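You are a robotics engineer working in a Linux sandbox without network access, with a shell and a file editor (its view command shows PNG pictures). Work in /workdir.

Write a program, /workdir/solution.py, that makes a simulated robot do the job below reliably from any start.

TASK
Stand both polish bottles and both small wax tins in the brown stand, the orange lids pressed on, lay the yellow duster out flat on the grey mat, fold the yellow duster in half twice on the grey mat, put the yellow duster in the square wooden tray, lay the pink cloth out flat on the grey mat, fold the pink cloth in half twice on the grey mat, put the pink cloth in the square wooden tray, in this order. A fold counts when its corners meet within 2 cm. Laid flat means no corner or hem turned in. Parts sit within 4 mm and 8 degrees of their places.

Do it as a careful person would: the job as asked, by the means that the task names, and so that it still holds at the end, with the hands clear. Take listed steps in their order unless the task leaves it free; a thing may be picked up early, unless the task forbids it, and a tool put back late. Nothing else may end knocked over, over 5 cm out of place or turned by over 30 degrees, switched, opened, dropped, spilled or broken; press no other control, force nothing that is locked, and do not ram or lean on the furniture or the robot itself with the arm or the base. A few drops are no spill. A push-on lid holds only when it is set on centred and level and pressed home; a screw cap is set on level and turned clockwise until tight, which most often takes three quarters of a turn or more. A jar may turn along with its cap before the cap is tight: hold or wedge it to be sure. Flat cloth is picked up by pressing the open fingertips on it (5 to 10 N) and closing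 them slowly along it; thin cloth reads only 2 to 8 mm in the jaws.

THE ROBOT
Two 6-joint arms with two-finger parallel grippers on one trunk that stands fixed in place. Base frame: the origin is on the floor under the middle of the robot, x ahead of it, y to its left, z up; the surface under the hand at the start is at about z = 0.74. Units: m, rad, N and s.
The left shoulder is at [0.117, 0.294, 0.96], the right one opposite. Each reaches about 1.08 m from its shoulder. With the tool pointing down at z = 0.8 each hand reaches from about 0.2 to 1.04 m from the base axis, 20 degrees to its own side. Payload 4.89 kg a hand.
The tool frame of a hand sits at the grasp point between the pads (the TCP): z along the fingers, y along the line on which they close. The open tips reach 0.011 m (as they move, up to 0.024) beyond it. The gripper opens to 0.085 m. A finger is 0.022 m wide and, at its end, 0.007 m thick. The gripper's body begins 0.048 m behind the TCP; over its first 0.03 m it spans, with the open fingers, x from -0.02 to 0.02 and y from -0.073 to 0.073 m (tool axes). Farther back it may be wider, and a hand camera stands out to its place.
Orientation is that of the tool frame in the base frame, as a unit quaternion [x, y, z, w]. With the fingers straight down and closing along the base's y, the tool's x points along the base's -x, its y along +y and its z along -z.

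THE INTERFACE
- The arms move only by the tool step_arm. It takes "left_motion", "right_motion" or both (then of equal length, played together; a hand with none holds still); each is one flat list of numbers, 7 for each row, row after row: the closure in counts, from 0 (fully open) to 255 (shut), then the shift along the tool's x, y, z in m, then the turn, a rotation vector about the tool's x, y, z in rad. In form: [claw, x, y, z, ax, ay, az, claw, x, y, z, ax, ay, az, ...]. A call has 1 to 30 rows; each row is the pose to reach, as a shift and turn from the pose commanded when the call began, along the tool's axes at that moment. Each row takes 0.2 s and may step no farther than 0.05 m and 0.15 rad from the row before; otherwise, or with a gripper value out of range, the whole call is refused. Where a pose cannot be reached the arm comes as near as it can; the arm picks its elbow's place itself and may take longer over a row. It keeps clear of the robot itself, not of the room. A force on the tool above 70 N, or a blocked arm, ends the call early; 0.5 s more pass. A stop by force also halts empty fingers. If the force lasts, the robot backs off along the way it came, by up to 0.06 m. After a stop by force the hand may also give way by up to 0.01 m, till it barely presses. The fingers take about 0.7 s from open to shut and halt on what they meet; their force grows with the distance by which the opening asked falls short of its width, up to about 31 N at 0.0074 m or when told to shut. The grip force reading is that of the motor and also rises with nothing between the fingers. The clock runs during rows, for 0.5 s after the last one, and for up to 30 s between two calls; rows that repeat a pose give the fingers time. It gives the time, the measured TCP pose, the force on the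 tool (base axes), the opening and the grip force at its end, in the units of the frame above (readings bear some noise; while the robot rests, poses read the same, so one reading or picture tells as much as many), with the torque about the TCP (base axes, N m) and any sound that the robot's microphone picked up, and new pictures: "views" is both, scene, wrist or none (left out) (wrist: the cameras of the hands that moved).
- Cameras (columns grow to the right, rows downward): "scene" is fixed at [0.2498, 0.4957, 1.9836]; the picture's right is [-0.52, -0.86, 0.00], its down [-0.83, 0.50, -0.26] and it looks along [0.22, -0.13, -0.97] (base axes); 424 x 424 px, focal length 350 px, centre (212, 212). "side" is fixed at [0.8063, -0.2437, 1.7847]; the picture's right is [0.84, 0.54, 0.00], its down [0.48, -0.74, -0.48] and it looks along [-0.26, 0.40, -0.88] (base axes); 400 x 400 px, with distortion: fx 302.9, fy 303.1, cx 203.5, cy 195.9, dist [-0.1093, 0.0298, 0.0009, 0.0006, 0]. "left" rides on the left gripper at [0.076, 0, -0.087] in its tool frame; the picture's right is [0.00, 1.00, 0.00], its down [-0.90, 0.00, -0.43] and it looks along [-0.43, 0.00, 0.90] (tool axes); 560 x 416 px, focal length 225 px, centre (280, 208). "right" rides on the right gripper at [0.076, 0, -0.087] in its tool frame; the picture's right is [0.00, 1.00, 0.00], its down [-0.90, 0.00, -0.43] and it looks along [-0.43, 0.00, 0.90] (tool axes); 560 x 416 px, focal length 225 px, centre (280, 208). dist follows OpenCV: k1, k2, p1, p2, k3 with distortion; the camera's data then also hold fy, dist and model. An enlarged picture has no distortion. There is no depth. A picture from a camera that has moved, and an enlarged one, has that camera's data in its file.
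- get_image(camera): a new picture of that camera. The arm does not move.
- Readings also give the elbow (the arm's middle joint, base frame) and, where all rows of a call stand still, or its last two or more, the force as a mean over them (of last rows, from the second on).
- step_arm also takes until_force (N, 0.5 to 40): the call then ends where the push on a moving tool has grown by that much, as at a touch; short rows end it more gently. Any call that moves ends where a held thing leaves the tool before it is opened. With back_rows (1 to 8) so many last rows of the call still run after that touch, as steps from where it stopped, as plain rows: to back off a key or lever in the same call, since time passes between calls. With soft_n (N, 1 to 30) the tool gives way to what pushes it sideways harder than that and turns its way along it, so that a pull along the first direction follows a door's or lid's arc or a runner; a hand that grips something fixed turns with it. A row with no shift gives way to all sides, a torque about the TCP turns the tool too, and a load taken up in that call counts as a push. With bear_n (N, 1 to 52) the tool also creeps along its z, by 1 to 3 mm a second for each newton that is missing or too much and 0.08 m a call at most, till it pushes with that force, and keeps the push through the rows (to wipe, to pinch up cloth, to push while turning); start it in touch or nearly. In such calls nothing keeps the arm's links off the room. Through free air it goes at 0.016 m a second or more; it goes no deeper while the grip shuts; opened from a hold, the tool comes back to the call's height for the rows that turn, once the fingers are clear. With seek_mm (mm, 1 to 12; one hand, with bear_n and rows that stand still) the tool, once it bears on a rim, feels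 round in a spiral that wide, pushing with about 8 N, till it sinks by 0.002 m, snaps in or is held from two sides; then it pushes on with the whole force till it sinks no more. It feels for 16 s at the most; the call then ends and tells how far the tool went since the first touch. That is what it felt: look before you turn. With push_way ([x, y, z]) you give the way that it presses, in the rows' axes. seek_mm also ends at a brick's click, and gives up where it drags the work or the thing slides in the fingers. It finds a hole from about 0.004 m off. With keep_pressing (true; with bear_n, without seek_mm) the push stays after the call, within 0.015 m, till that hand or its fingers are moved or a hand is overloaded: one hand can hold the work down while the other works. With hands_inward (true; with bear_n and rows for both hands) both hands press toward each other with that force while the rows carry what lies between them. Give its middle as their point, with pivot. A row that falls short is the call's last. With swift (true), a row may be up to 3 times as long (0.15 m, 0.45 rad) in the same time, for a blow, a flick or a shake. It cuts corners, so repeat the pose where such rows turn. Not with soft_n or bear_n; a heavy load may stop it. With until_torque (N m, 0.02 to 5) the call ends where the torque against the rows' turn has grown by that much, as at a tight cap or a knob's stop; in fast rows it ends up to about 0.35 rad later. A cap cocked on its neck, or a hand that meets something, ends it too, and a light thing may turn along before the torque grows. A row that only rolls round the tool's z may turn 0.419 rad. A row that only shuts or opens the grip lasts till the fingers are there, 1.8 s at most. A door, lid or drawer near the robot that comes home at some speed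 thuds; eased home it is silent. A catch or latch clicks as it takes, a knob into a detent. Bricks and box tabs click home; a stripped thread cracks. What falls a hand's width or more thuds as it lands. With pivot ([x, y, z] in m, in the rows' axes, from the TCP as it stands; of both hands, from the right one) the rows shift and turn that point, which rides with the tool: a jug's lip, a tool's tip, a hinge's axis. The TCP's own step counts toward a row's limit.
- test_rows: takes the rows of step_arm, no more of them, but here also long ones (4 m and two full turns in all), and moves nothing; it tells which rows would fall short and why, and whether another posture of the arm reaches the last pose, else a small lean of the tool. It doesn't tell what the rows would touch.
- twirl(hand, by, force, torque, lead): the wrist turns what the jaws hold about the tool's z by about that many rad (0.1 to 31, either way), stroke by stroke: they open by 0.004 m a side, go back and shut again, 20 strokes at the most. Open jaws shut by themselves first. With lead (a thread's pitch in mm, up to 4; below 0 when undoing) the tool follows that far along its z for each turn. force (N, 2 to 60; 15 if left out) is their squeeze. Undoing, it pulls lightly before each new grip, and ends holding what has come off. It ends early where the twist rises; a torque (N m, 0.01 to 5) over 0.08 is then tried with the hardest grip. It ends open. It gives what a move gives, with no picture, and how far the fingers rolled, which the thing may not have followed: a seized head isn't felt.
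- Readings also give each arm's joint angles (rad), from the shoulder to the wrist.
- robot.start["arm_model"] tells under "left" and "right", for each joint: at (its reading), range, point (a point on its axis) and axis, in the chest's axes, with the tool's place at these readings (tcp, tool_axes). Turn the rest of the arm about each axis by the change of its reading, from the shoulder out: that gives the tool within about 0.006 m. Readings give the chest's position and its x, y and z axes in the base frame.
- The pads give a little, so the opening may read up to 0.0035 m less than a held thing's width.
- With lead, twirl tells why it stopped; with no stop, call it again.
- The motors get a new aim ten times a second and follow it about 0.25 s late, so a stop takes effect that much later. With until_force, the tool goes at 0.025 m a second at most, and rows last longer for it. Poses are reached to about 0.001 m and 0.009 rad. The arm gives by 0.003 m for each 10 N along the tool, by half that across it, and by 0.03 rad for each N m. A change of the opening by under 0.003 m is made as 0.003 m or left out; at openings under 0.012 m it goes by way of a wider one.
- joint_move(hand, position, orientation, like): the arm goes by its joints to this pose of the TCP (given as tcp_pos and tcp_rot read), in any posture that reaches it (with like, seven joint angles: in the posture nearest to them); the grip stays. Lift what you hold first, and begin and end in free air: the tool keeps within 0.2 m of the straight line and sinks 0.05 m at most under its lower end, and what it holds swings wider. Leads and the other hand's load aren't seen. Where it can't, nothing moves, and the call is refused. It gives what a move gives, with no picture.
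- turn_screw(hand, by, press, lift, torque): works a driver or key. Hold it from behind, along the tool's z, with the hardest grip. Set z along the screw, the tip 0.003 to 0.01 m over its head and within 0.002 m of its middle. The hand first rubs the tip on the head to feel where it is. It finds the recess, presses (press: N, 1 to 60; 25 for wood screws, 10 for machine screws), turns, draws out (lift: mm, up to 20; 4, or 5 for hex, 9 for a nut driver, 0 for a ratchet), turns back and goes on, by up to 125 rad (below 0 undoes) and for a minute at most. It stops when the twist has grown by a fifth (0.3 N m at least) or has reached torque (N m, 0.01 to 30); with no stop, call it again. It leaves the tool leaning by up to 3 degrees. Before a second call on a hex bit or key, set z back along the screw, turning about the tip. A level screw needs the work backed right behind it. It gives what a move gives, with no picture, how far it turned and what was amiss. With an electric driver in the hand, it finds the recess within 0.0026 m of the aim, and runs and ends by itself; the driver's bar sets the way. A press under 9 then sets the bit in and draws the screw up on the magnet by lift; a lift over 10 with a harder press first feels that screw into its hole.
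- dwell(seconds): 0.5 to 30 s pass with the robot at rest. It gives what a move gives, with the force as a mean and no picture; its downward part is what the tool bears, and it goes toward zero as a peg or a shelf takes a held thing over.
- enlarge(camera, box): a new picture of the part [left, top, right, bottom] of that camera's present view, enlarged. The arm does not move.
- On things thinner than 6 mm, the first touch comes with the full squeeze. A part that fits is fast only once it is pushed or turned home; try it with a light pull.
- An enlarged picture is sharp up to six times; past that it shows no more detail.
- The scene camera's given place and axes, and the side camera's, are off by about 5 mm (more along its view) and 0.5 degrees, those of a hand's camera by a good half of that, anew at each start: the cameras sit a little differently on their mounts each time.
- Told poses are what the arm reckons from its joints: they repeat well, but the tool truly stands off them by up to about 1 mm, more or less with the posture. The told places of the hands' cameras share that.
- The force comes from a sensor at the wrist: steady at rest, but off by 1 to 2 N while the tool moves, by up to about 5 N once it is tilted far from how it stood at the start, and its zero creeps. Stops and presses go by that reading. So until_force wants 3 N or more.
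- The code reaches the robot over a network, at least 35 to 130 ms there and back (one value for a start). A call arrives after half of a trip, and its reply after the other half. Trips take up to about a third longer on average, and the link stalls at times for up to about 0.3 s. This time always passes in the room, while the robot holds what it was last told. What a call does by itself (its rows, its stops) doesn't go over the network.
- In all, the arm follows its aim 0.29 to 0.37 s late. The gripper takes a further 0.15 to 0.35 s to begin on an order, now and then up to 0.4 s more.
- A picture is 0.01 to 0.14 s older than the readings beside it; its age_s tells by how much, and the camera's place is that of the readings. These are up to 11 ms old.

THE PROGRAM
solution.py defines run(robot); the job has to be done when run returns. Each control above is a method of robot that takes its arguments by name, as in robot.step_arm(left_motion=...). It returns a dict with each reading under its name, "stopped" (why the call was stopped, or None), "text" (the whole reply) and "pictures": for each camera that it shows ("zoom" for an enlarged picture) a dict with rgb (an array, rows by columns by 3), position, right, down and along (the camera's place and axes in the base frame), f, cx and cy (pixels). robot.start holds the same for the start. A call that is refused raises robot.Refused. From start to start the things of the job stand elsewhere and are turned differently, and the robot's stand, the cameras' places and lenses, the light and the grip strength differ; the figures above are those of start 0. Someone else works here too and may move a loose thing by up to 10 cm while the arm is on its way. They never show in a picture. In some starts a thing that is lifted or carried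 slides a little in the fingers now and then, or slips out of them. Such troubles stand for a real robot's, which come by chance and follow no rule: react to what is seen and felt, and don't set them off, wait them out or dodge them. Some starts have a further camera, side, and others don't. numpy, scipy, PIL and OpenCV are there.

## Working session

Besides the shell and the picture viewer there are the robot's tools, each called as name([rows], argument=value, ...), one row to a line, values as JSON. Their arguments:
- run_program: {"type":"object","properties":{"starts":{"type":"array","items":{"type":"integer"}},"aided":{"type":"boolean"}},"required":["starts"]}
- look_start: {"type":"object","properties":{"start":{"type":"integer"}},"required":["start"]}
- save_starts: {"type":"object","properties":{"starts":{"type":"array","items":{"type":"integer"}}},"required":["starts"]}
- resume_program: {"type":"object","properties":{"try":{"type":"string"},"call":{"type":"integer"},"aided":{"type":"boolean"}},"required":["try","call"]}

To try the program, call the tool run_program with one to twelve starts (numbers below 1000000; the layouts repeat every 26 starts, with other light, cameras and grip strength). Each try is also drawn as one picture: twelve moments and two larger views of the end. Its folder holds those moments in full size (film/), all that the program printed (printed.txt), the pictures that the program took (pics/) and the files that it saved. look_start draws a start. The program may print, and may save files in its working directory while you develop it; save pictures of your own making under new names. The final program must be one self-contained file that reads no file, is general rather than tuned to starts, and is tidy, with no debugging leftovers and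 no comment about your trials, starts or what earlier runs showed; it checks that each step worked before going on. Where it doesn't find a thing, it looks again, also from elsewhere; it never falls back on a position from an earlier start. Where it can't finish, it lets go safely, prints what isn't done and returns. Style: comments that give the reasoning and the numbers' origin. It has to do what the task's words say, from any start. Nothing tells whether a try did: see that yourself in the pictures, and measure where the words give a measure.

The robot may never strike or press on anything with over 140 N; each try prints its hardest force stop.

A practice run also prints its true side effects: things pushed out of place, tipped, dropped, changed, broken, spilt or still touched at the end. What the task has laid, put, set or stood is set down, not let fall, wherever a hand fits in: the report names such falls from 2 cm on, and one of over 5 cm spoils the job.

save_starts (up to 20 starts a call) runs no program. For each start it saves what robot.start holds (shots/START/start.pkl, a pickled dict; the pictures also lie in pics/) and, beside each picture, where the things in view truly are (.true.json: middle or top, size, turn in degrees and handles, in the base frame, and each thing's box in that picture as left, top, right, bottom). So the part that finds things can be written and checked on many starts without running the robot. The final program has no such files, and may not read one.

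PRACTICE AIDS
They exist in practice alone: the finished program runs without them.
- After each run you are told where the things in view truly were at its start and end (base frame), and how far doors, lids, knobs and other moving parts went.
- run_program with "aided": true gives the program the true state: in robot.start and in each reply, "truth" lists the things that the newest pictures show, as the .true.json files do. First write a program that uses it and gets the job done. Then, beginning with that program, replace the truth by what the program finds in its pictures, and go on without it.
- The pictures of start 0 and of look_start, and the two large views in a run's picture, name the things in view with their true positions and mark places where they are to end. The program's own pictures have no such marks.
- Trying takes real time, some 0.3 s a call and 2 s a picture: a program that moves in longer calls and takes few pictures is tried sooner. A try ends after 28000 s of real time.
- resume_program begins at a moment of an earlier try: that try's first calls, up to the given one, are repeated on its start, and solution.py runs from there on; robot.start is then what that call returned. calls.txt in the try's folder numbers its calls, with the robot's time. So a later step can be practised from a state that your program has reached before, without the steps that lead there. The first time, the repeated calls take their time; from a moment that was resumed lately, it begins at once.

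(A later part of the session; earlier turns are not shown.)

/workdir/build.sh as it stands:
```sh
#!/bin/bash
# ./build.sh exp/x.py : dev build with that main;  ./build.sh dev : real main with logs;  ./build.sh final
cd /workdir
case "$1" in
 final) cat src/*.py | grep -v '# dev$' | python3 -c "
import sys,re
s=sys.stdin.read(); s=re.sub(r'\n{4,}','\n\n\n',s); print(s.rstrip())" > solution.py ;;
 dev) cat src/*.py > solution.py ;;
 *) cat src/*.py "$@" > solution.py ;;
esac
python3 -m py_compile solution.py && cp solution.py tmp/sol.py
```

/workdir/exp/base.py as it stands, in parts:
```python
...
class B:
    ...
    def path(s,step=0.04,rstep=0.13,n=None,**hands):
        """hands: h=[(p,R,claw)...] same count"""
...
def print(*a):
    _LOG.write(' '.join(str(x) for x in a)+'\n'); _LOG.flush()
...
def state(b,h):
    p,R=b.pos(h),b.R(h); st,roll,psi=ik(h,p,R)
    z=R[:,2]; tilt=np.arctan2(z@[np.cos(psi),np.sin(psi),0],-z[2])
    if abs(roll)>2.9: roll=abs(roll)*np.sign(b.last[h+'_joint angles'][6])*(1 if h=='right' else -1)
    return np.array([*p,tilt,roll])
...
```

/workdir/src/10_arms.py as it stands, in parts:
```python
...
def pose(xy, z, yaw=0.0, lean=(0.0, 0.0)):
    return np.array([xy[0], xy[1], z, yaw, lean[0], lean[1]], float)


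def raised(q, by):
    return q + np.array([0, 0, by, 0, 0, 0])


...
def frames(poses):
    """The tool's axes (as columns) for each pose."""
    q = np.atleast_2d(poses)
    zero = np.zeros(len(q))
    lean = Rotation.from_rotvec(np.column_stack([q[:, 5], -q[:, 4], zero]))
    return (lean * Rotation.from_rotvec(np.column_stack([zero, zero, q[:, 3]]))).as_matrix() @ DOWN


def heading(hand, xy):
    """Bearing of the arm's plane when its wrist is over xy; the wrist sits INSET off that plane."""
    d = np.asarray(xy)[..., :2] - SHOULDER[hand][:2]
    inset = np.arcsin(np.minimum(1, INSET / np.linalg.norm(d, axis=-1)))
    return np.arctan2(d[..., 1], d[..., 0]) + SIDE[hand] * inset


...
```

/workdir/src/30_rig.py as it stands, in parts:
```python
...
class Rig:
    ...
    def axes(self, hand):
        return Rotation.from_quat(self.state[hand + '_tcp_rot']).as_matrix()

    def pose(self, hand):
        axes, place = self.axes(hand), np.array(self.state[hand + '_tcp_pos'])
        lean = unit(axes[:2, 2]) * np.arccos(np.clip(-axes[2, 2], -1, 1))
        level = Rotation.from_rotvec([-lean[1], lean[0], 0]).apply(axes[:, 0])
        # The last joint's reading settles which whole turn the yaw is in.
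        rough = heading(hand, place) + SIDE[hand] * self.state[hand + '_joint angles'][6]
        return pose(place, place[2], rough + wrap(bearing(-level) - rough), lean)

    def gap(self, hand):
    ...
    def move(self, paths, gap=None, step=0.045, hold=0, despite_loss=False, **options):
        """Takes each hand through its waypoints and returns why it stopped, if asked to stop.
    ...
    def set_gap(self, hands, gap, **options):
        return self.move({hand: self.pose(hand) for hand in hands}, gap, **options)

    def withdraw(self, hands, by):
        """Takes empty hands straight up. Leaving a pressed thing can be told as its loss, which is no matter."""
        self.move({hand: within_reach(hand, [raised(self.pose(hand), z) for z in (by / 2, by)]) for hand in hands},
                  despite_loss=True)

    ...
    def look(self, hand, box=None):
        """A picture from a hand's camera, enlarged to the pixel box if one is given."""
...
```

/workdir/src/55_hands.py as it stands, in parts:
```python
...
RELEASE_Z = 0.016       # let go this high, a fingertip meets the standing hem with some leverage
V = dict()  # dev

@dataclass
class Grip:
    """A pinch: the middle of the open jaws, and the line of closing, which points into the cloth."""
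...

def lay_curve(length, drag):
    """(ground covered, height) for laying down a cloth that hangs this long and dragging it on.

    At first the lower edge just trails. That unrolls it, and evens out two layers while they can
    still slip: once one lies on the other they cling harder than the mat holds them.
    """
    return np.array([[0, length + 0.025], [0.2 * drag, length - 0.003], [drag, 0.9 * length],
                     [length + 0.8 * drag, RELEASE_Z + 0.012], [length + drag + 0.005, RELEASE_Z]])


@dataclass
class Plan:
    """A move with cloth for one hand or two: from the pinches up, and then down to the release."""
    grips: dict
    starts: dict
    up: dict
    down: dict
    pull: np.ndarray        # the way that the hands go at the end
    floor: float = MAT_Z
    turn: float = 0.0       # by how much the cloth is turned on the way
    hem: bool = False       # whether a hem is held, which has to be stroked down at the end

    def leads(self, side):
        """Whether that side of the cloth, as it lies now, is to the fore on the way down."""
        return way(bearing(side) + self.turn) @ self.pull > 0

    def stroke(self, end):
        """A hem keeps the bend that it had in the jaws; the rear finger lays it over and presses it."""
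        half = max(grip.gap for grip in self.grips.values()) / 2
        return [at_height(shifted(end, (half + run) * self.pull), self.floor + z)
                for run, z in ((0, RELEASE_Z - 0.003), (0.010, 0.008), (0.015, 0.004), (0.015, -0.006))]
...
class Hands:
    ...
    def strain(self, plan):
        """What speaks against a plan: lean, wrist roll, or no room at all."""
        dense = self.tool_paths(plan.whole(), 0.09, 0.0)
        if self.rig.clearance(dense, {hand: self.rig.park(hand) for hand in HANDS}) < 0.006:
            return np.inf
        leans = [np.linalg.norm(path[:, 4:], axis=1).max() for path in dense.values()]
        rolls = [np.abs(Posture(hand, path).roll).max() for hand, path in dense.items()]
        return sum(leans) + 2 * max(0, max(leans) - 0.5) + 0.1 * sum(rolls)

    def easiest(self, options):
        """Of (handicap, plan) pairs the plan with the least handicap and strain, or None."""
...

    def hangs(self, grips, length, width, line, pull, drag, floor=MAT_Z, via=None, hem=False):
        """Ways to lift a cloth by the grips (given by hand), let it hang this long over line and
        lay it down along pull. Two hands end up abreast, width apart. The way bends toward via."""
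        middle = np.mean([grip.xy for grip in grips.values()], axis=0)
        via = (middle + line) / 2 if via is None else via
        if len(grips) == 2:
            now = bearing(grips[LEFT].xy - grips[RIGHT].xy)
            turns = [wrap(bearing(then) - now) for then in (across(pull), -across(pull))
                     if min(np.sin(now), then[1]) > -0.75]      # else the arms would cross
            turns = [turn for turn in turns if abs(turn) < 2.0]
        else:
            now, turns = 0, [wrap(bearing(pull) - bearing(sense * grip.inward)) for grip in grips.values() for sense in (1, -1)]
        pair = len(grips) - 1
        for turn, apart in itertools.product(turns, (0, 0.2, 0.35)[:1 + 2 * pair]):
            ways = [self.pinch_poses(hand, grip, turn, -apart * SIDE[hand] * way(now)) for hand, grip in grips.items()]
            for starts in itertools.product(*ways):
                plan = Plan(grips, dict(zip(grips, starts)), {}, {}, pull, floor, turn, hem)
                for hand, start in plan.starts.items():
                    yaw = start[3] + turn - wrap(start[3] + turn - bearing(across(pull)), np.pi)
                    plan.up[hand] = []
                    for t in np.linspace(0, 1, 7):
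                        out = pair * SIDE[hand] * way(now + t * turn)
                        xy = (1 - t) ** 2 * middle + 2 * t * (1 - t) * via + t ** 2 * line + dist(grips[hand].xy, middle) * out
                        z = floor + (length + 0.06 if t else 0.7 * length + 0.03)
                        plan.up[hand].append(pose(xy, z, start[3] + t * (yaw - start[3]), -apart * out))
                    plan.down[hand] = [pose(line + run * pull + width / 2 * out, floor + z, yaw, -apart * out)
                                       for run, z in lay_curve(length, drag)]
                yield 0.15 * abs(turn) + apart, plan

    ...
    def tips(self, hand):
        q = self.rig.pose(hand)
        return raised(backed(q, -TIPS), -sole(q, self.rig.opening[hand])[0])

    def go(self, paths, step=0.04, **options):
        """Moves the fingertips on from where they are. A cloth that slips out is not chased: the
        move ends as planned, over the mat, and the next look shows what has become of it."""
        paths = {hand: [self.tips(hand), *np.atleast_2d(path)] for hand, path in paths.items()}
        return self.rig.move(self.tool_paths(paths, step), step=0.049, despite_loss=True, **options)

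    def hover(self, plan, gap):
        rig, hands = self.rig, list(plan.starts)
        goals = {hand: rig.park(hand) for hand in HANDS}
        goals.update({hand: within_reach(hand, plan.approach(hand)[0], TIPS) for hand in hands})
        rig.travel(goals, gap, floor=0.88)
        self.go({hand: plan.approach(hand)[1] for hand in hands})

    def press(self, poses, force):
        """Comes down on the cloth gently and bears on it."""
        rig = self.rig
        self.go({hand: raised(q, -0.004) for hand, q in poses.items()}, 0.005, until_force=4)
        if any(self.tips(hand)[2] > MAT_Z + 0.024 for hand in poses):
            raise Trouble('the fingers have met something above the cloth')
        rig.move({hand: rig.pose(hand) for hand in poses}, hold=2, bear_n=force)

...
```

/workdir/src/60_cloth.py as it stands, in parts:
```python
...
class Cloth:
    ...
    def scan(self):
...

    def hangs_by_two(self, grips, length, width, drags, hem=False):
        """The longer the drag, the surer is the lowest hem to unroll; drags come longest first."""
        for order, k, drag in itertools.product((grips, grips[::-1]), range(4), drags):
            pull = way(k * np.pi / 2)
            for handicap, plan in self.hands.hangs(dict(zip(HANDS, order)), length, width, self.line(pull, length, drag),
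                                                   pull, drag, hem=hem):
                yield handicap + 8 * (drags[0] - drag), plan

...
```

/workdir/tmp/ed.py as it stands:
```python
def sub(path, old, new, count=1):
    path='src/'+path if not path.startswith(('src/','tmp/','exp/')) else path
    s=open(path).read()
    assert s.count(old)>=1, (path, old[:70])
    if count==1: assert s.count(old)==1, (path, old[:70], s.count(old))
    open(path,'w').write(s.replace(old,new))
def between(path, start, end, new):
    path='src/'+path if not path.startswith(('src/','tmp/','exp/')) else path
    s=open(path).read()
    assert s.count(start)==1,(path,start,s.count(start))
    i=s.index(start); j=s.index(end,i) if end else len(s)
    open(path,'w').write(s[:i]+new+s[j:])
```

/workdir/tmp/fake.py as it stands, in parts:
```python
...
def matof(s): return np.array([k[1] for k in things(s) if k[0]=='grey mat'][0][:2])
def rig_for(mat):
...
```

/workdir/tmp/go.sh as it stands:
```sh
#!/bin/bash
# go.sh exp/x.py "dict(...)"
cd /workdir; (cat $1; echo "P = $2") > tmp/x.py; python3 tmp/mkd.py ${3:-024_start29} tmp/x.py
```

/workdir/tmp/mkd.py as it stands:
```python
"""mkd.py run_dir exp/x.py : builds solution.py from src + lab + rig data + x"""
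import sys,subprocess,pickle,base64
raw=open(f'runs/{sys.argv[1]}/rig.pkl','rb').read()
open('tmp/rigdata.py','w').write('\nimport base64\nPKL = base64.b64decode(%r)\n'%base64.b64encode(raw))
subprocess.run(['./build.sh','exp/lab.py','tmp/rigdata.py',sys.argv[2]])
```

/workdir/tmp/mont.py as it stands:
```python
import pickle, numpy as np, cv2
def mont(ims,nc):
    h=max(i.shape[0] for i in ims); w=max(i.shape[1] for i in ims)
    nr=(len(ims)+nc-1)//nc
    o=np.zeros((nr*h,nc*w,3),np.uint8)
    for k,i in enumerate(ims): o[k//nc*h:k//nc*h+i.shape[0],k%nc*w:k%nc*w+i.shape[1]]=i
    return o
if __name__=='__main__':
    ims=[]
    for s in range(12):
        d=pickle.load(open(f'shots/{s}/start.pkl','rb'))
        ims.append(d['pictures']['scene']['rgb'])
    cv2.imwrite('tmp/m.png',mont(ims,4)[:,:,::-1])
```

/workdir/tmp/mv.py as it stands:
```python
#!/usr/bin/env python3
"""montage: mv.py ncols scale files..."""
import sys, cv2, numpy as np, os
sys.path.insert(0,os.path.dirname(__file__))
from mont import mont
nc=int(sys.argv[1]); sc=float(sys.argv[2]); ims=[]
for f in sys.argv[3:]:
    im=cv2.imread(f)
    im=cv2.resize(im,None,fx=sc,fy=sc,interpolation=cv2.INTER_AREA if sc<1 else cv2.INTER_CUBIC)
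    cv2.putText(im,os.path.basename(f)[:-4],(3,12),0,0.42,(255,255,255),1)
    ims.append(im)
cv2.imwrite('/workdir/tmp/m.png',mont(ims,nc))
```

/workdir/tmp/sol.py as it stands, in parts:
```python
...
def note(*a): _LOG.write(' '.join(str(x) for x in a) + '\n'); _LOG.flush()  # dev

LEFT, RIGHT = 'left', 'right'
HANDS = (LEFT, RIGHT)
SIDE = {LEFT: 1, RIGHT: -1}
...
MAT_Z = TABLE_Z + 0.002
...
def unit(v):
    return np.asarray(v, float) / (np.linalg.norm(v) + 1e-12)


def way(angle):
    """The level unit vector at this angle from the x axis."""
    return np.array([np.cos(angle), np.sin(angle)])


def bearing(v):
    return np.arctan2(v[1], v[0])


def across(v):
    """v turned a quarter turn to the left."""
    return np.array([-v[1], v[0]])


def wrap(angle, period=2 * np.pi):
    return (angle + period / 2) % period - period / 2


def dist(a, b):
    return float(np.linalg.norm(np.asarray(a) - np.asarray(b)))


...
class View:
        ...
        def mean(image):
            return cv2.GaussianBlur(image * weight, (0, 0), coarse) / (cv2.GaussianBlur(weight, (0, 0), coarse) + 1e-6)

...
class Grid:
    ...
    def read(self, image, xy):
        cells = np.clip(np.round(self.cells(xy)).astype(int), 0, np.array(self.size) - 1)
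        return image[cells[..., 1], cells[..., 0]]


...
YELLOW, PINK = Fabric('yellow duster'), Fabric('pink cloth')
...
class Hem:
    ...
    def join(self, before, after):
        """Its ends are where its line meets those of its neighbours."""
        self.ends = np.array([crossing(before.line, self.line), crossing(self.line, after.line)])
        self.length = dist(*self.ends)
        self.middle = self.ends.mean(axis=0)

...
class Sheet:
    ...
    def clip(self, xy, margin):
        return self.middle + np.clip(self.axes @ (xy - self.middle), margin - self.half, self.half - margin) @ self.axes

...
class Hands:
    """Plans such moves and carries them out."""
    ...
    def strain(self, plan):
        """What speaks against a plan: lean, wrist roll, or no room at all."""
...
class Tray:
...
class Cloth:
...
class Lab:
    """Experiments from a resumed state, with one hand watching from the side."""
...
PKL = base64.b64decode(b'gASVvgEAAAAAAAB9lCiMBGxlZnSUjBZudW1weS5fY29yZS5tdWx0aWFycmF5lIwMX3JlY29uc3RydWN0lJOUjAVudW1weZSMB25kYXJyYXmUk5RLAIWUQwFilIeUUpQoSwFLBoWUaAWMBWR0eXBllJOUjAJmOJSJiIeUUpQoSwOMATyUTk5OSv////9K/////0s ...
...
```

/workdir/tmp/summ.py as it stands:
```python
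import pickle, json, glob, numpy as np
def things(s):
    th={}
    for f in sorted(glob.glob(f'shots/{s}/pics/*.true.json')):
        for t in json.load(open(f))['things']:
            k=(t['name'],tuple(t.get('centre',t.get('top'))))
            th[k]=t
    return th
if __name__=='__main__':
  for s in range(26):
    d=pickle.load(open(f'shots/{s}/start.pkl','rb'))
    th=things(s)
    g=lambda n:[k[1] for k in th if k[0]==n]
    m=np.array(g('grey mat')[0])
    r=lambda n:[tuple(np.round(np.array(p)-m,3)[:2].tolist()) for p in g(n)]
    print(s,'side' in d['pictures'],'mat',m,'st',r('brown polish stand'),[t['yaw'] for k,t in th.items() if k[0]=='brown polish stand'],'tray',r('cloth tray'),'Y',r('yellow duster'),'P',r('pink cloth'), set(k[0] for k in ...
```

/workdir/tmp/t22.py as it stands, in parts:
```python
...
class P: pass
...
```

```bash
cd /workdir && cat > tmp/f5.py <<'E'
import sys,glob,re,ast,numpy as np
for d in sorted(glob.glob('runs/%s_*'%sys.argv[1])):
    L=open(d+'/log.txt').read().split('\n')
    n=0
    for i,l in enumerate(L):
        if l.startswith('FOLD1'):
            n+=1
            if n>int(sys.argv[2]): break
            print(d[-3:],l)
            j=i+1
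            while j<len(L) and not L[j].startswith('scan'):
                if L[j].startswith('    @') or L[j].startswith('  lifted'): print(L[j].replace(', ',','))
                j+=1
E
python3 tmp/f5.py 037 1
```

```text
108 FOLD1 0.251 span 0.268 [1. 0.] 0.04 [array([0., 0.]), array([0., 0.])]
    @ pressed [[161,-144,6],[150,147,5],[-156,149,3],[-155,-148,2]]
    @ shut [[145,-146,2],[134,148,3],[-143,147,-1],[-137,-150,-1]]
  lifted 419.8 [(0.0024,25.7),(0.0024,25.6)]
    @ lifted [[141,-144,-23],[129,148,-23],[-142,145,-25],[-133,-151,-26]]
    @ up [[30,-142,-142],[7,143,-140],[-1,151,-144],[4,-146,-146]]
    @ laid [[-135,-148,-15],[-130,148,-15],[-141,151,-15],[-141,-146,-15]]
    @ opened [[-135,-148,-14],[-129,148,-14],[-140,151,-13],[-141,-146,-14]]
109 FOLD1 0.252 span 0.266 [0. 1.] -0.16 [array([0., 0.]), array([0.22, 0.03])]
    @ pressed [[-153,152,9],[-155,-139,5],[157,-147,2],[149,143,2]]
    @ shut [[-143,149,3],[-136,-143,2],[141,-150,-1],[136,141,-1]]
  lifted 570.7 [(0.0023,27.4),(0.0023,27.1)]
    @ lifted [[-139,148,-21],[-133,-141,-23],[138,-148,-26],[131,142,-26]]
    @ up [[-19,150,-140],[-6,-139,-141],[13,-150,-143],[17,138,-138]]
    @ laid [[-131,152,-3],[-135,-139,-11],[-132,-149,-15],[-124,147,-8]]
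    @ opened [[-131,151,0],[-136,-138,-9],[-132,-149,-13],[-124,147,-7]]
110 FOLD1 0.243 span 0.286 [1. 0.] 0.01 [array([0., 0.]), array([0., 0.])]
    @ pressed [[152,-153,2],[-143,-160,2],[-140,155,15],[143,151,8]]
    @ shut [[131,-161,-2],[-101,-162,-2],[-124,152,11],[127,150,4]]
  lifted 635.2 [(0.0023,32.6),(0.0023,33.4)]
    @ lifted [[130,-160,-26],[-107,-163,-26],[-118,152,-13],[123,150,-20]]
    @ up [[-5,-160,-129],[-11,-146,-113],[-10,154,-122],[13,147,-127]]
    @ laid [[-108,-166,-8],[-99,-165,-9],[-119,148,5],[-123,147,-14]]
    @ opened [[-109,-166,-8],[-100,-165,-9],[-119,148,5],[-123,147,-14]]
111 FOLD1 0.243 span 0.285 [-0. -1.] 0.02 [array([ 0., -0.]), array([0., 0.])]
    @ pressed [[-147,154,2],[136,160,2],[149,-154,2],[-139,-158,7]]
    @ shut [[-134,155,-2],[120,160,-2],[136,-155,-2],[-124,-159,3]]
  lifted 654.6 [(0.0019,30.6),(0.0024,30.7)]
    @ lifted [[-131,154,-27],[118,160,-27],[132,-156,-27],[-121,-159,-23]]
    @ up [[8,158,-128],[15,153,-130],[15,-159,-133],[-16,-151,-128]]
    @ laid [[-129,157,-15],[-119,155,-15],[-120,-161,-16],[-125,-157,-5]]
    @ opened [[-129,157,-15],[-119,155,-15],[-121,-161,-16],[-125,-157,-6]]
112 FOLD1 0.253 span 0.265 [1. 0.] 0.02 [array([0., 0.]), array([0.01, 0.22])]
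    @ pressed [[-159,146,4],[-152,-141,14],[155,-148,3],[153,147,11]]
    @ shut [[-142,151,1],[-135,-139,12],[138,-148,0],[137,147,8]]
  lifted 565.3 [(0.0023,30.9),(0.0029,10.7)]
    @ lifted [[-135,150,-23],[-130,-139,-13],[138,-147,-24],[132,148,-15]]
    @ up [[3,150,-138],[-1,-140,-139],[7,-150,-137],[7,143,-140]]
    @ laid [[-135,151,-15],[-131,-137,-2],[-130,-150,-14],[-127,149,-15]]
    @ opened [[-135,151,-14],[-132,-137,-1],[-131,-150,-12],[-128,149,-14]]
113 FOLD1 0.253 span 0.261 [0. 1.] 0.02 [array([0., 0.]), array([0., 0.])]
    @ pressed [[-162,-143,3],[-149,151,3],[162,147,3],[146,-148,3]]
    @ shut [[-146,-144,-1],[-135,150,-1],[146,148,-1],[133,-147,-1]]
  lifted 436.9 [(0.0023,35.8),(0.0023,35.5)]
    @ lifted [[-144,-142,-27],[-129,152,-27],[143,146,-27],[129,-148,-27]]
    @ up [[-11,-147,-145],[6,144,-142],[8,148,-144],[7,-143,-142]]
    @ laid [[-140,-145,-12],[-130,149,-13],[-123,155,-13],[-130,-141,-14]]
    @ opened [[-140,-145,-11],[-131,149,-11],[-124,155,-11],[-130,-141,-13]]
114 FOLD1 0.242 span 0.286 [1. 0.] 0.0 [array([0., 0.]), array([-0.,  0.])]
    @ pressed [[-150,155,2],[126,147,2],[147,-155,2],[-137,-156,16]]
    @ shut [[-132,158,-1],[113,148,-1],[133,-157,-1],[-124,-154,13]]
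  lifted 570.6 [(0.0023,38.6),(0.0029,8.4)]
    @ lifted [[-130,159,-26],[107,146,-26],[127,-157,-26],[-120,-153,-12]]
    @ up [[-25,157,-132],[1,150,-114],[-6,-152,-130],[-11,-152,-130]]
    @ laid [[-127,160,-9],[-98,149,-10],[-123,-154,-11],[-124,-150,1]]
    @ opened [[-127,160,-9],[-98,149,-10],[-123,-154,-11],[-123,-150,1]]
115 FOLD1 0.243 span 0.283 [0. 1.] 0.02 [array([0., 0.]), array([0., 0.])]
    @ pressed [[-149,-154,2],[142,-156,2],[148,158,9],[-137,155,2]]
    @ shut [[-136,-154,-2],[128,-157,-2],[135,159,4],[-122,156,-2]]
  lifted 492.7 [(0.0025,29.9),(0.0025,29.2)]
    @ lifted [[-130,-155,-27],[122,-158,-27],[129,158,-19],[-119,155,-27]]
    @ up [[0,-155,-133],[13,-151,-132],[30,161,-126],[-7,148,-132]]
    @ laid [[-131,-156,-16],[-119,-153,-16],[-112,165,-16],[-122,155,-16]]
    @ opened [[-131,-156,-15],[-119,-153,-15],[-112,165,-15],[-123,154,-15]]
116 FOLD1 0.253 span 0.26 [0. 1.] -0.01 [array([ 0., -0.]), array([0., 0.])]
    @ pressed [[164,-143,2],[151,151,2],[-159,144,15],[-153,-143,2]]
    @ shut [[147,-145,-2],[136,148,-1],[-144,146,9],[-136,-145,-2]]
  lifted 508.0 [(0.0028,6.2),(0.0024,32.7)]
    @ lifted [[144,-146,-27],[132,149,-27],[-139,144,-16],[-131,-145,-27]]
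    @ up [[0,-149,-144],[0,143,-144],[-21,146,-140],[-9,-140,-143]]
    @ laid [[-134,-150,-13],[-129,147,-12],[-132,150,-2],[-138,-140,-15]]
    @ opened [[-134,-150,-12],[-128,147,-10],[-132,150,0],[-138,-140,-14]]
117 FOLD1 0.252 span 0.264 [1. 0.] -0.01 [array([0., 0.]), array([-0.,  0.])]
    @ pressed [[-156,-141,13],[-146,145,2],[160,148,2],[159,-145,2]]
    @ shut [[-139,-142,10],[-131,143,-2],[144,148,-2],[143,-145,-2]]
  lifted 480.7 [(0.0025,37.3),(0.0025,36.7)]
    @ lifted [[-139,-142,-15],[-128,144,-26],[138,147,-26],[136,-145,-26]]
    @ up [[-12,-140,-143],[11,142,-134],[11,147,-144],[11,-144,-142]]
    @ laid [[-137,-143,-3],[-128,144,-14],[-126,150,-13],[-126,-148,-16]]
    @ opened [[-137,-143,-2],[-128,144,-13],[-126,150,-12],[-126,-148,-15]]
118 FOLD1 0.241 span 0.285 [0. 1.] 0.04 [array([ 0., -0.]), array([0., 0.])]
    @ pressed [[-147,-155,2],[133,-161,11],[152,150,2],[-143,155,2]]
    @ shut [[-134,-155,-2],[121,-162,7],[136,153,-2],[-126,156,-2]]
  lifted 508.6 [(0.0024,35.8),(0.0024,35.1)]
    @ lifted [[-130,-154,-27],[114,-162,-18],[132,151,-27],[-120,157,-27]]
    @ up [[-5,-154,-133],[5,-157,-127],[15,155,-134],[2,153,-133]]
    @ laid [[-128,-155,-12],[-114,-158,-12],[-121,157,-15],[-133,153,-15]]
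    @ opened [[-128,-155,-14],[-115,-158,-13],[-120,157,-15],[-132,153,-15]]
```

```bash
cd /workdir
cat tmp/ed.py; python3 - <<'E'
import sys; sys.path.insert(0,'tmp')
from ed import *
sub('src/10_arms.py','''def heading(hand, xy):''','''def posed(place, axes, rough_yaw):
    """The pose with this place and these axes; rough_yaw settles which whole turn it is in."""
    lean = unit(axes[:2, 2]) * np.arccos(np.clip(-axes[2, 2], -1, 1))
    level = Rotation.from_rotvec([-lean[1], lean[0], 0]).apply(axes[:, 0])
    return pose(place, place[2], rough_yaw + wrap(bearing(-level) - rough_yaw), lean)


def tipped(q, lean):
    """The pose with a further lean on top of its own."""
    return posed(q[:3], Rotation.from_rotvec([lean[1], -lean[0], 0]).as_matrix() @ frames(q)[0], q[3])


def heading(hand, xy):''')
sub('src/30_rig.py','''        axes, place = self.axes(hand), np.array(self.state[hand + '_tcp_pos'])
        lean = unit(axes[:2, 2]) * np.arccos(np.clip(-axes[2, 2], -1, 1))
        level = Rotation.from_rotvec([-lean[1], lean[0], 0]).apply(axes[:, 0])
        # The last joint's reading settles which whole turn the yaw is in.
        rough = heading(hand, place) + SIDE[hand] * self.state[hand + '_joint angles'][6]
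        return pose(place, place[2], rough + wrap(bearing(-level) - rough), lean)
''','''        place = np.array(self.state[hand + '_tcp_pos'])
        return posed(place, self.axes(hand), heading(hand, place) + SIDE[hand] * self.state[hand + '_joint angles'][6])
''')
between('src/55_hands.py','def lay_curve','@dataclass\nclass Plan','''def lay_curve(length, drag):
    """(ground covered, height, share of the tip) for laying down a cloth that hangs this long.

    At first the lower edge just trails. That unrolls it, and evens out the layers while they can
    still slip: once one lies on the other they cling harder than the mat holds them.
    """
    return np.array([[0, length + 0.025, 1], [0.2 * drag, length - 0.003, 1], [drag, 0.9 * length, 1],
                     [0.4 * length + 0.92 * drag, 0.54 * length + 0.011, 1],
                     [length + 0.8 * drag, RELEASE_Z + 0.012, V.get('end', 0.5)], [length + drag + 0.005, RELEASE_Z, V.get('end', 0.5)]])


''')
sub('src/55_hands.py','''    hem: bool = False       # whether a hem is held, which has to be stroked down at the end
''','''    hem: bool = False       # whether a hem is held, which has to be stroked down at the end
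    tip: float = 0.0        # how far the fingers point back along the cloth as it is laid down
''')
sub('src/55_hands.py','''leans = [np.linalg.norm(path[:, 4:], axis=1).max() for path in dense.values()]''','''leans = [np.linalg.norm(path[:, 4:], axis=1).max() - plan.tip for path in dense.values()]''')
sub('src/55_hands.py','''floor=MAT_Z, via=None, hem=False):''','''floor=MAT_Z, via=None, hem=False, tip=0.0):''')
sub('src/55_hands.py','''{}, {}, pull, floor, turn, hem)''','''{}, {}, pull, floor, turn, hem, tip)''')
sub('src/55_hands.py','''                    plan.down[hand] = [pose(line + run * pull + width / 2 * out, floor + z, yaw, -apart * out)
                                       for run, z in lay_curve(length, drag)]''','''                    plan.down[hand] = [tipped(pose(line + run * pull + width / 2 * out, floor + z, yaw, -apart * out), -share * tip * pull)
                                       for run, z, share in lay_curve(length, drag)]''')
sub('src/60_cloth.py','''width, drags, hem=False):''','''width, drags, hem=False, tip=0.0):''')
sub('src/60_cloth.py','''pull, drag, hem=hem):''','''pull, drag, hem=hem, tip=tip):''')
E
cat > exp/e7.py <<'E'


def run(robot):
    L = Lab(robot, PKL, YELLOW, (0.575, 0.385)); rig, hands, c = L.rig, L.hands, L.c
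    V.update(P)
    def truth(h=LEFT):
        im = rig.look(h, [110, 110, 450, 362]).rgb[:, :, ::-1]
        cv2.imwrite('snap_%02d.png' % L.n, im); L.n += 1
        return np.array(next(t for t in rig.truth if t['name'] == c.fabric.name)['own_corners'])
    op, cl = np.array(P.get('open', (0.5735, 0.3068))), np.array(P.get('closed', (0.580, 0.4618)))
    across_ = unit(cl - op); ax = -across(across_)
    gap, force = P['gap'], P['force']
    grips = [Grip(cl - P['ic'] * across_ + P.get('off', 0) * ax, ax, gap, force), Grip(op + P['io'] * across_ + P.get('off', 0) * ax, ax, gap, force)]
    H = 0.128
    plan = hands.easiest((hc, p) for hc, p in c.hangs_by_two(grips, H, dist(grips[0].xy, grips[1].xy), (P.get('drag', 0.11),), tip=P['tip']) if p.pull[0] < -0.5)
    note(P, plan.pull, {h: q.round(3) for h, q in plan.starts.items()})
    def tell(tag, both=True):
        t = truth()
        if both: truth(RIGHT)
        mid = np.mean([hands.tips(h)[:3] for h in HANDS], axis=0)
        d = t[:, None] - t
        note('@', tag, rig.state['time'], [rig.gap(h) for h in HANDS], [rig.state[h + '_grip_force'] for h in HANDS], [round(float(hands.tips(h)[2]), 4) for h in HANDS], ((t - mid) @ np.array([[*plan.pull, 0], [*across(plan.pull), 0], [0, 0, 1]]).T * 1000).round().astype(int).tolist(), round(np.linalg.norm(d[..., :2], axis=2).max() * 1000), round(np.linalg.norm(d, axis=2).max() * 1000))
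    hands.hover(plan, gap); hands.press(plan.starts, force); tell('pressed', False)
    rig.move({h: [np.r_[rig.pose(h), g] for g in np.linspace(gap, P['stop'], 7)[1:]] for h in HANDS}, bear_n=force); tell('tent')
    rig.move({h: [np.r_[raised(rig.pose(h), P['ease']), g] for g in (P['stop'], P['stop'], P['stop'], 0, 0)] for h in HANDS}); tell('shut', False)
    hands.go({h: [raised(hands.tips(h), z) for z in (0.004, 0.008, 0.012, 0.025)] for h in HANDS}); tell('lifted')
    hands.go(plan.up, 0.035); tell('up')
    hands.go(plan.down, 0.03); tell('laid', False)
    rig.set_gap(HANDS, 0.036, despite_loss=True); rig.withdraw(HANDS, 0.07)
    c.place = np.mean([p[-1][:2] for p in plan.down.values()], axis=0) - 0.07 * plan.pull
    c.scan()
E
cat tmp/t22.py | head -40; cat tmp/fake.py | head -70
```

```text
def sub(path, old, new, count=1):
    path='src/'+path if not path.startswith(('src/','tmp/','exp/')) else path
    s=open(path).read()
    assert s.count(old)>=1, (path, old[:70])
    if count==1: assert s.count(old)==1, (path, old[:70], s.count(old))
    open(path,'w').write(s.replace(old,new))
def between(path, start, end, new):
    path='src/'+path if not path.startswith(('src/','tmp/','exp/')) else path
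    s=open(path).read()
    assert s.count(start)==1,(path,start,s.count(start))
    i=s.index(start); j=s.index(end,i) if end else len(s)
    open(path,'w').write(s[:i]+new+s[j:])
from fake import *
import traceback
out=[]
sol.note=lambda *a: out.append(' '.join(map(str,a))) if not str(a[0]).startswith(('  bear','  shut','  lifted','  laid','  ironed','  stretch','  !!')) else None
class P: pass
for s in map(int,sys.argv[1:]):
    mat=matof(s); print('==',s,mat)
    for rep in range(1):
        rig=rig_for(mat); tray=Tray(rig); tray.middle,tray.along=mat+[0.18,-0.415],way(1.5)
        tray.find=lambda: rig.travel({LEFT: rig.park(LEFT), RIGHT: rig.vantage(RIGHT, tray.middle, 0.42, heading(RIGHT, tray.middle))}, JAW, hold=2)
        tray.seen_in=lambda *a: False
        v=P(); v.picture=None; rig.look=lambda *a: v; rig.grey={RIGHT:0}; rig.truth=[]
        h=Hands(rig); h.chance=np.random.default_rng(s)
        c=Cloth(rig,h,tray,PINK); out.clear(); T=time.time()
        try:
            sc=synth(c.site,0.292,0.313,0.05)
            c.fold_once(sc)
            y=bearing(c.open_side); sc=synth(c.place,0.148,0.30,y)
            c.fold_again(sc)
            sc=synth(c.place,0.148,0.15,bearing(c.ridge_side))
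            out.append('onmat %s %s'%(c.on_mat(sc.outline),(c.place-mat).round(2)))
            c.stow(sc)
        except Trouble as e: out.append('TROUBLE %s'%e)
        except Exception: traceback.print_exc()
        print('  ',' | '.join(x.strip().replace('array','') for x in out),'%.1fs'%(time.time()-T))
import sys,pickle,time,glob; sys.path.insert(0,'tmp')
from sol import *
import sol
from summ import things
class FakeRobot:
    class Refused(Exception): pass
    def __init__(s):
        s.p={LEFT:np.array([0.45,0.5,1.05]),RIGHT:np.array([0.5,-0.3,1.05])}
        s.R={h:DOWN.copy() for h in HANDS}; s.yaw={h:0.0 for h in HANDS}; s.g={h:JAW for h in HANDS}; s.t=0; s.calls=0; s.trace=[]
        s.start=s.read(None)
    def read(s,stopped):
        d=dict(time=round(s.t,1),text='',stopped=stopped)
        for h in HANDS:
            d[h+'_tcp_pos']=list(s.p[h]); d[h+'_tcp_rot']=list(Rotation.from_matrix(s.R[h]).as_quat())
            d[h+'_wrist_force']=[0,0,0]; d[h+'_finger_gap']=max(s.g[h],0.002); d[h+'_grip_force']=0
            d[h+'_joint angles']=[0]*6+[SIDE[h]*(s.yaw[h]-heading(h,s.p[h]))]
        return d
    def step_arm(s,left_motion=None,right_motion=None,until_force=None,bear_n=None,**o):
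        m={h:np.reshape(x,(-1,7)) for h,x in ((LEFT,left_motion),(RIGHT,right_motion)) if x is not None}
        n={len(x) for x in m.values()}; assert len(n)==1 and max(n)<=30
        p0={h:s.p[h].copy() for h in m}; R0={h:s.R[h].copy() for h in m}
        s.calls+=1; s.t+=0.6
        for i in range(max(n)):
            s.t+=0.2
            for h,rows in m.items():
                p=p0[h]+R0[h]@rows[i,1:4]; R=R0[h]@Rotation.from_rotvec(rows[i,4:]).as_matrix()
                if dist(p,s.p[h])>0.05 or Rotation.from_matrix(R@s.R[h].T).magnitude()>0.15: raise s.Refused('step too long %s %s'%(dist(p,s.p[h]),Rotation.from_matrix(R@s.R[h].T).magnitude()))
                s.yaw[h]+=wrap(bearing(-R[:2,0])-s.yaw[h]); s.p[h]=p; s.R[h]=R; s.g[h]=JAW*(1-rows[i,0]/255)
                s.trace.append((h,p.copy(),s.yaw[h],s.g[h]))
            if until_force and any((s.p[h]+s.R[h][:,2]*tip_reach(s.g[h]))[2]<MAT_Z+0.002 for h in m): return s.read('the force has changed by as much as was asked')
        return s.read(None)
def load(f,shift=None):
    d=pickle.load(open(f'runs/{f}.pkl','rb')); fab=YELLOW if d['name'][0]=='y' else PINK
    views=[dict(p) for p in d['views']]; c=np.array(d['centre'])
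    if shift is not None:
        for p in views: p['position']=np.array(p['position'])+np.r_[shift,0]
        c=c+shift
    return Scan([View(p,d['mount']) for p in views],d['grey'],fab,c,d.get('half',0.26),d.get('floor',MAT_Z)),d
def matof(s): return np.array([k[1] for k in things(s) if k[0]=='grey mat'][0][:2])
def rig_for(mat):
    rig=Rig(FakeRobot()); rig.mat=mat; rig.corner=mat+WALLS
    st=mat+[-0.015,-0.411]
    rig.keep_clear_of('stand', st, way(np.pi / 2), STAND_HALF, SEAT[LID] + LID.height)
    rig.keep_clear_of('bottles', st + [0, -0.07], way(np.pi / 2), (0.05, 0.02), SEAT[BOTTLE] + BOTTLE.height)
    rig.keep_clear_of('tray', mat+[0.18,-0.415], way(np.pi/2), TRAY_HALF, TRAY_RIM)
    rig.robot.p={h:rig.park(h)[:3] for h in HANDS}; rig.robot.R={h:frames(rig.park(h))[0] for h in HANDS}; rig.robot.yaw={h:rig.park(h)[3] for h in HANDS}
    rig.state=rig.robot.read(None)
    return rig
sol.note=lambda *a: print(*a) if not str(a[0]).startswith(('  bear','  shut','  lifted','  laid','  ironed','  stretch','  !!','  plans')) else None
Cloth.show=lambda *a: None
def synth(centre,a,b,yaw=0.0):
    sc=Scan.__new__(Scan); sc.grid=g=Grid(centre,0.26,0.001)
    d=g.points()-centre
    sc.mask,contour=largest_patch((np.abs(d@way(yaw))<a/2)&(np.abs(d@across(way(yaw)))<b/2))
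    sc.height=np.where(sc.mask,0.0015,0).astype(np.float32); sc.trust=np.ones(sc.mask.shape); sc.area=a*b; sc.middle=np.array(centre)
    sc.trace(contour); sc.corners=sc.find_corners(); return sc
```

```bash
cd /workdir && ./build.sh dev && cat > tmp/t50.py <<'E'
from fake import *
sol.note=lambda *a: None
for s in map(int,sys.argv[1:]):
    mat=matof(s); rig=rig_for(mat); h=Hands(rig); c=Cloth(rig,h,Tray(rig),PINK); out=[]
    T=time.time()
    for name,span,length,L in (('f1',0.265,0.14,None),('f2',0.10,0.128,None)):
        for ax in (way(0),way(np.pi/2)):
            grips=[Grip(c.site+k*span/2*across(ax),ax,0.046) for k in (1,-1)]
            res=''
            for k in (2,1,3,0):
                best=None
                for tip in (1.15,0.9,0.65,0.0):
                    pl=[(hc,p) for hc,p in c.hangs_by_two(grips,length,span,(0.11,),tip=tip) if p.pull@way(k*np.pi/2)>0.9]
                    p=h.easiest(pl)
                    if p: best='%.2f(%.1f)'%(tip,h.strain(p)); break
                res+=' %s:%s'%('+x +y -x -y'.split()[k],best)
            out.append('%s close %s%s'%(name,'xy'[int(ax[1]>0.5)],res))
    print(s,mat.round(2),c.site.round(2),'%.0fs'%(time.time()-T)); print('   '+'\n   '.join(out))
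E
export PYTHONPATH=$PYTHONPATH:tmp; timeout 500 python3 tmp/t50.py 0 2 4 6 9 10
```

```text
0 [0.6 0.4] [0.55 0.35] 9s
   f1 close x -x:1.15(0.3) +y:0.00(0.4) -y:1.15(0.2) +x:1.15(0.3)
   f1 close y -x:1.15(0.3) +y:0.00(0.3) -y:1.15(0.2) +x:1.15(0.3)
   f2 close x -x:1.15(0.4) +y:0.00(1.3) -y:None +x:1.15(0.4)
   f2 close y -x:None +y:None -y:None +x:None
2 [0.56 0.5 ] [0.55 0.45] 10s
   f1 close x -x:1.15(0.2) +y:0.00(0.9) -y:None +x:1.15(0.1)
   f1 close y -x:1.15(0.2) +y:0.00(0.8) -y:None +x:1.15(0.1)
   f2 close x -x:0.90(0.5) +y:None -y:None +x:0.90(0.4)
   f2 close y -x:None +y:None -y:None +x:None
4 [0.86 0.  ] [0.78 0.  ] 11s
   f1 close x -x:1.15(0.3) +y:0.90(0.5) -y:0.90(0.5) +x:1.15(0.0)
   f1 close y -x:1.15(0.3) +y:0.90(0.3) -y:0.90(0.3) +x:1.15(0.1)
   f2 close x -x:1.15(0.4) +y:None -y:None +x:1.15(0.3)
   f2 close y -x:None +y:None -y:None +x:None
6 [0.7 0.4] [0.63 0.35] 9s
   f1 close x -x:1.15(0.3) +y:0.65(0.2) -y:1.15(0.2) +x:1.15(0.1)
   f1 close y -x:1.15(0.3) +y:0.65(0.1) -y:1.15(0.2) +x:1.15(0.1)
   f2 close x -x:1.15(0.4) +y:None -y:None +x:0.00(1.0)
   f2 close y -x:None +y:None -y:None +x:None
9 [0.66 0.4 ] [0.58 0.35] 10s
   f1 close x -x:1.15(0.3) +y:0.00(0.4) -y:1.15(0.2) +x:1.15(0.2)
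   f1 close y -x:1.15(0.3) +y:0.00(0.3) -y:1.15(0.2) +x:1.15(0.2)
   f2 close x -x:1.15(0.4) +y:None -y:None +x:0.90(0.4)
   f2 close y -x:None +y:None -y:None +x:None
10 [0.56 0.46] [0.55 0.4 ] 11s
   f1 close x -x:1.15(0.2) +y:0.00(0.5) -y:0.90(0.3) +x:1.15(0.2)
   f1 close y -x:1.15(0.2) +y:0.00(0.5) -y:0.90(0.2) +x:1.15(0.2)
   f2 close x -x:0.90(0.4) +y:0.00(2.0) -y:None +x:1.15(0.4)
   f2 close y -x:None +y:None -y:None +x:None
```

```bash
cd /workdir && tmp/go.sh exp/e7.py "dict(gap=0.043,force=18,stop=0.018,ease=0.013,ic=0.036,io=0.014,tip=1.1)" 037_start113
```

```text
(no output)
```

resume_program(try="037_start113", call=267, aided=true)

```text
start 113: the program crashed; ended at 475 s after 9 calls; force stops 0; side effects: duster is still touched; picture: runs/040_start113/film.png
truly, at the start (base frame, m): small wax tin middle [0.36, 0.072, 0.758], turned 33.0 degrees; polish bottle middle [0.481, 0.022, 0.783], turned -169.0 degrees; small wax tin middle [0.563, 0.095, 0.758], turned -160.0 degrees; polish bottle middle [0.541, -0.034, 0.783], turned -99.0 degrees; orange tin lid middle [0.469, 0.096, 0.747], turned 127.0 degrees; orange tin lid middle [0.432, -0.102, 0.747], turned 65.0 degrees; yellow duster middle [0.475, 0.861, 0.761], its own corners [[0.472, 0.739, 0.743], [0.523, 0.826, 0.741], [0.427, 0.95, 0.755], [0.488, 0.778, 0.763]], 19% lying open; grey mat top [0.655, 0.405, 0.742], turned -90.0 degrees; cloth tray top [0.831, -0.023, 0.747], turned -90.0 degrees; pink cloth middle [0.726, 0.82, 0.763], its own corners [[0.723, 0.935, 0.751], [0.726, 0.842, 0.741], [0.691, 0.797, 0.767], [0.702, 0.894, 0.742]], 24% lying open; brown polish stand middle [0.64, -0.006, 0.755], turned -90.0 degrees; square wooden tray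 middle [0.831, -0.023, 0.757], turned -90.0 degrees
truly, at the end (base frame, m): small wax tin middle [0.641, 0.086, 0.772], turned 33.0 degrees; polish bottle middle [0.641, -0.048, 0.797], turned -170.0 degrees; small wax tin middle [0.641, 0.016, 0.772], turned -82.0 degrees; polish bottle middle [0.64, -0.106, 0.797], turned -103.0 degrees; orange tin lid middle [0.642, 0.016, 0.787], turned 125.0 degrees; orange tin lid middle [0.641, 0.086, 0.786], turned 68.0 degrees; yellow duster middle [0.579, 0.387, 0.746], its own corners [[0.712, 0.303, 0.745], [0.446, 0.315, 0.745], [0.437, 0.322, 0.746], [0.709, 0.313, 0.743]], 46% lying open; grey mat top [0.655, 0.405, 0.742], turned -90.0 degrees; cloth tray top [0.831, -0.023, 0.747], turned -90.0 degrees; pink cloth middle [0.726, 0.82, 0.763], its own corners [[0.723, 0.935, 0.751], [0.726, 0.842, 0.741], [0.691, 0.797, 0.767], [0.702, 0.894, 0.742]], 24% lying open; brown polish stand middle [0.64, -0.006, 0.755], turned -90.0 degrees; square wooden tray middle [0.831, -0.023, 0.757], turned -90.0 degrees
Traceback (most recent call last):
  File "solution.py", line 2338, in run
    rig.move({h: [np.r_[raised(rig.pose(h), P['ease']), g] for g in (P['stop'], P['stop'], P['stop'], 0, 0)] for h in HANDS}); tell('shut', False)
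    ~~~~~~~~^^^^^^^^^^^^^^^^^^^^^^^^^^^^^^^^^^^^^^^^^^^^^^^^^^^^^^^^^^^^^^^^^^^^^^^^^^^^^^^^^^^^^^^^^^^^^^^^^^^^^^^^^^^^^^^^^
  File "solution.py", line 511, in move
    raise Trouble(stopped)
<run_path>.Trouble: stopped in row 3 (left hand): the held thing left the tool; the commanded pose is now the measured one
```

```bash
cd /workdir && cat runs/040_start113/log.txt; sed -i "s/P\['stop'\], 0, 0)\] for h in HANDS})/P['stop'], 0, 0)] for h in HANDS}, despite_loss=True)/" exp/e7.py && tmp/go.sh exp/e7.py "dict(gap=0.043,force=18,stop=0.018,ease=0.013,ic=0.036,io=0.014,tip=1.1)" 037_start113
```

```text
  plans 12 0.73
{'gap': 0.043, 'force': 18, 'stop': 0.018, 'ease': 0.013, 'ic': 0.036, 'io': 0.014, 'tip': 1.1} [-1.  0.] {'left': array([ 0.578,  0.426,  0.742, -1.613, -0.015, -0.35 ]), 'right': array([0.574, 0.321, 0.742, 1.529, 0.015, 0.35 ])}
@ pressed 469.7 [0.0441, 0.0441] [2.7, 3.1] [0.7403, 0.7399] [[-146, 71, 5], [146, 61, 5], [153, 54, 6], [-142, 61, 3]] 299 299
@ tent 473.3 [0.0168, 0.0164] [3.5, 2.8] [0.742, 0.7419] [[-134, 73, 3], [131, 59, 3], [140, 52, 4], [-132, 62, 1]] 275 275
  !! 474.6 ['stopped in row 3 (left hand): the held thing left the tool; the commanded pose is now the measured one']
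```

resume_program(try="037_start113", call=267, aided=true)

```text
start 113: the program ran to its end; ended at 506 s after 32 calls; force stops 0; side effects: none; picture: runs/041_start113/film.png
truly, at the start (base frame, m): small wax tin middle [0.36, 0.072, 0.758], turned 33.0 degrees; polish bottle middle [0.481, 0.022, 0.783], turned -169.0 degrees; small wax tin middle [0.563, 0.095, 0.758], turned -160.0 degrees; polish bottle middle [0.541, -0.034, 0.783], turned -99.0 degrees; orange tin lid middle [0.469, 0.096, 0.747], turned 127.0 degrees; orange tin lid middle [0.432, -0.102, 0.747], turned 65.0 degrees; yellow duster middle [0.475, 0.861, 0.761], its own corners [[0.472, 0.739, 0.743], [0.523, 0.826, 0.741], [0.427, 0.95, 0.755], [0.488, 0.778, 0.763]], 19% lying open; grey mat top [0.655, 0.405, 0.742], turned -90.0 degrees; cloth tray top [0.831, -0.023, 0.747], turned -90.0 degrees; pink cloth middle [0.726, 0.82, 0.763], its own corners [[0.723, 0.935, 0.751], [0.726, 0.842, 0.741], [0.691, 0.797, 0.767], [0.702, 0.894, 0.742]], 24% lying open; brown polish stand middle [0.64, -0.006, 0.755], turned -90.0 degrees; square wooden tray middle [0.831, -0.023, 0.757], turned -90.0 degrees
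truly, at the end (base frame, m): small wax tin middle [0.641, 0.086, 0.772], turned 33.0 degrees; polish bottle middle [0.641, -0.048, 0.797], turned -170.0 degrees; small wax tin middle [0.641, 0.016, 0.772], turned -82.0 degrees; polish bottle middle [0.64, -0.106, 0.797], turned -103.0 degrees; orange tin lid middle [0.642, 0.016, 0.787], turned 125.0 degrees; orange tin lid middle [0.641, 0.086, 0.786], turned 68.0 degrees; yellow duster middle [0.578, 0.367, 0.748], its own corners [[0.653, 0.289, 0.748], [0.635, 0.292, 0.746], [0.652, 0.304, 0.743], [0.658, 0.305, 0.747]], 26% lying open; grey mat top [0.655, 0.405, 0.742], turned -90.0 degrees; cloth tray top [0.831, -0.023, 0.747], turned -90.0 degrees; pink cloth middle [0.726, 0.82, 0.763], its own corners [[0.723, 0.935, 0.751], [0.726, 0.842, 0.741], [0.691, 0.797, 0.767], [0.702, 0.894, 0.742]], 24% lying open; brown polish stand middle [0.64, -0.006, 0.755], turned -90.0 degrees; square wooden tray middle [0.831, -0.023, 0.757], turned -90.0 degrees; orange t-shirt middle [0.605, -0.344, 0.752], its own corners (two of the hem, then the upper outer ends) [[0.411, -0.341, 0.745], [0.407, -0.354, 0.765], [0.559, -0.426, 0.759], [0.554, -0.264, 0.759]], the middle of its top edge [0.715, -0.358, 0.759], 37% lying open
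```

```bash
cd /workdir && cat runs/041_start113/log.txt; python3 tmp/mv.py 4 0.75 runs/041_start113/snap_*.png runs/041_start113/scan_y01.png
```

```text
  plans 12 0.73
{'gap': 0.043, 'force': 18, 'stop': 0.018, 'ease': 0.013, 'ic': 0.036, 'io': 0.014, 'tip': 1.1} [-1.  0.] {'left': array([ 0.578,  0.426,  0.742, -1.613, -0.015, -0.35 ]), 'right': array([0.574, 0.321, 0.742, 1.529, 0.015, 0.35 ])}
@ pressed 469.6 [0.0441, 0.0441] [2.7, 3.2] [0.7403, 0.7397] [[-146, 70, 5], [147, 60, 5], [153, 53, 6], [-142, 60, 3]] 299 299
@ tent 472.0 [0.0168, 0.0176] [2.8, 3.1] [0.7428, 0.7415] [[-133, 73, 3], [133, 59, 3], [141, 51, 4], [-131, 63, 1]] 275 275
@ shut 474.8 [0.0027, 0.0044] [35.5, 32.5] [0.748, 0.7441] [[-133, 67, -1], [127, 60, -1], [136, 54, 0], [-130, 57, -3]] 269 269
@ lifted 476.4 [0.0027, 0.0044] [36.1, 32.0] [0.7728, 0.7687] [[-127, 67, -26], [121, 61, -26], [129, 55, -25], [-124, 58, -28]] 256 256
@ up 479.7 [0.0027, 0.004] [35.4, 32.1] [0.9305, 0.9311] [[-1, 71, -124], [8, 56, -119], [15, 50, -128], [3, 64, -127]] 26 27
@ laid 485.3 [0.0027, 0.004] [35.7, 31.1] [0.7576, 0.7563] [[-128, 60, -9], [-111, 58, -11], [-127, 45, -14], [-133, 45, -10]] 26 26
scan y 1 505.9 142 area 0.0227 open 0.26 e1 18 e2 26 [0.59, 0.0, 0.0, 0.0] [[0.653, 0.289, 0.748], [0.635, 0.292, 0.746], [0.652, 0.304, 0.743], [0.658, 0.305, 0.747]]
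```

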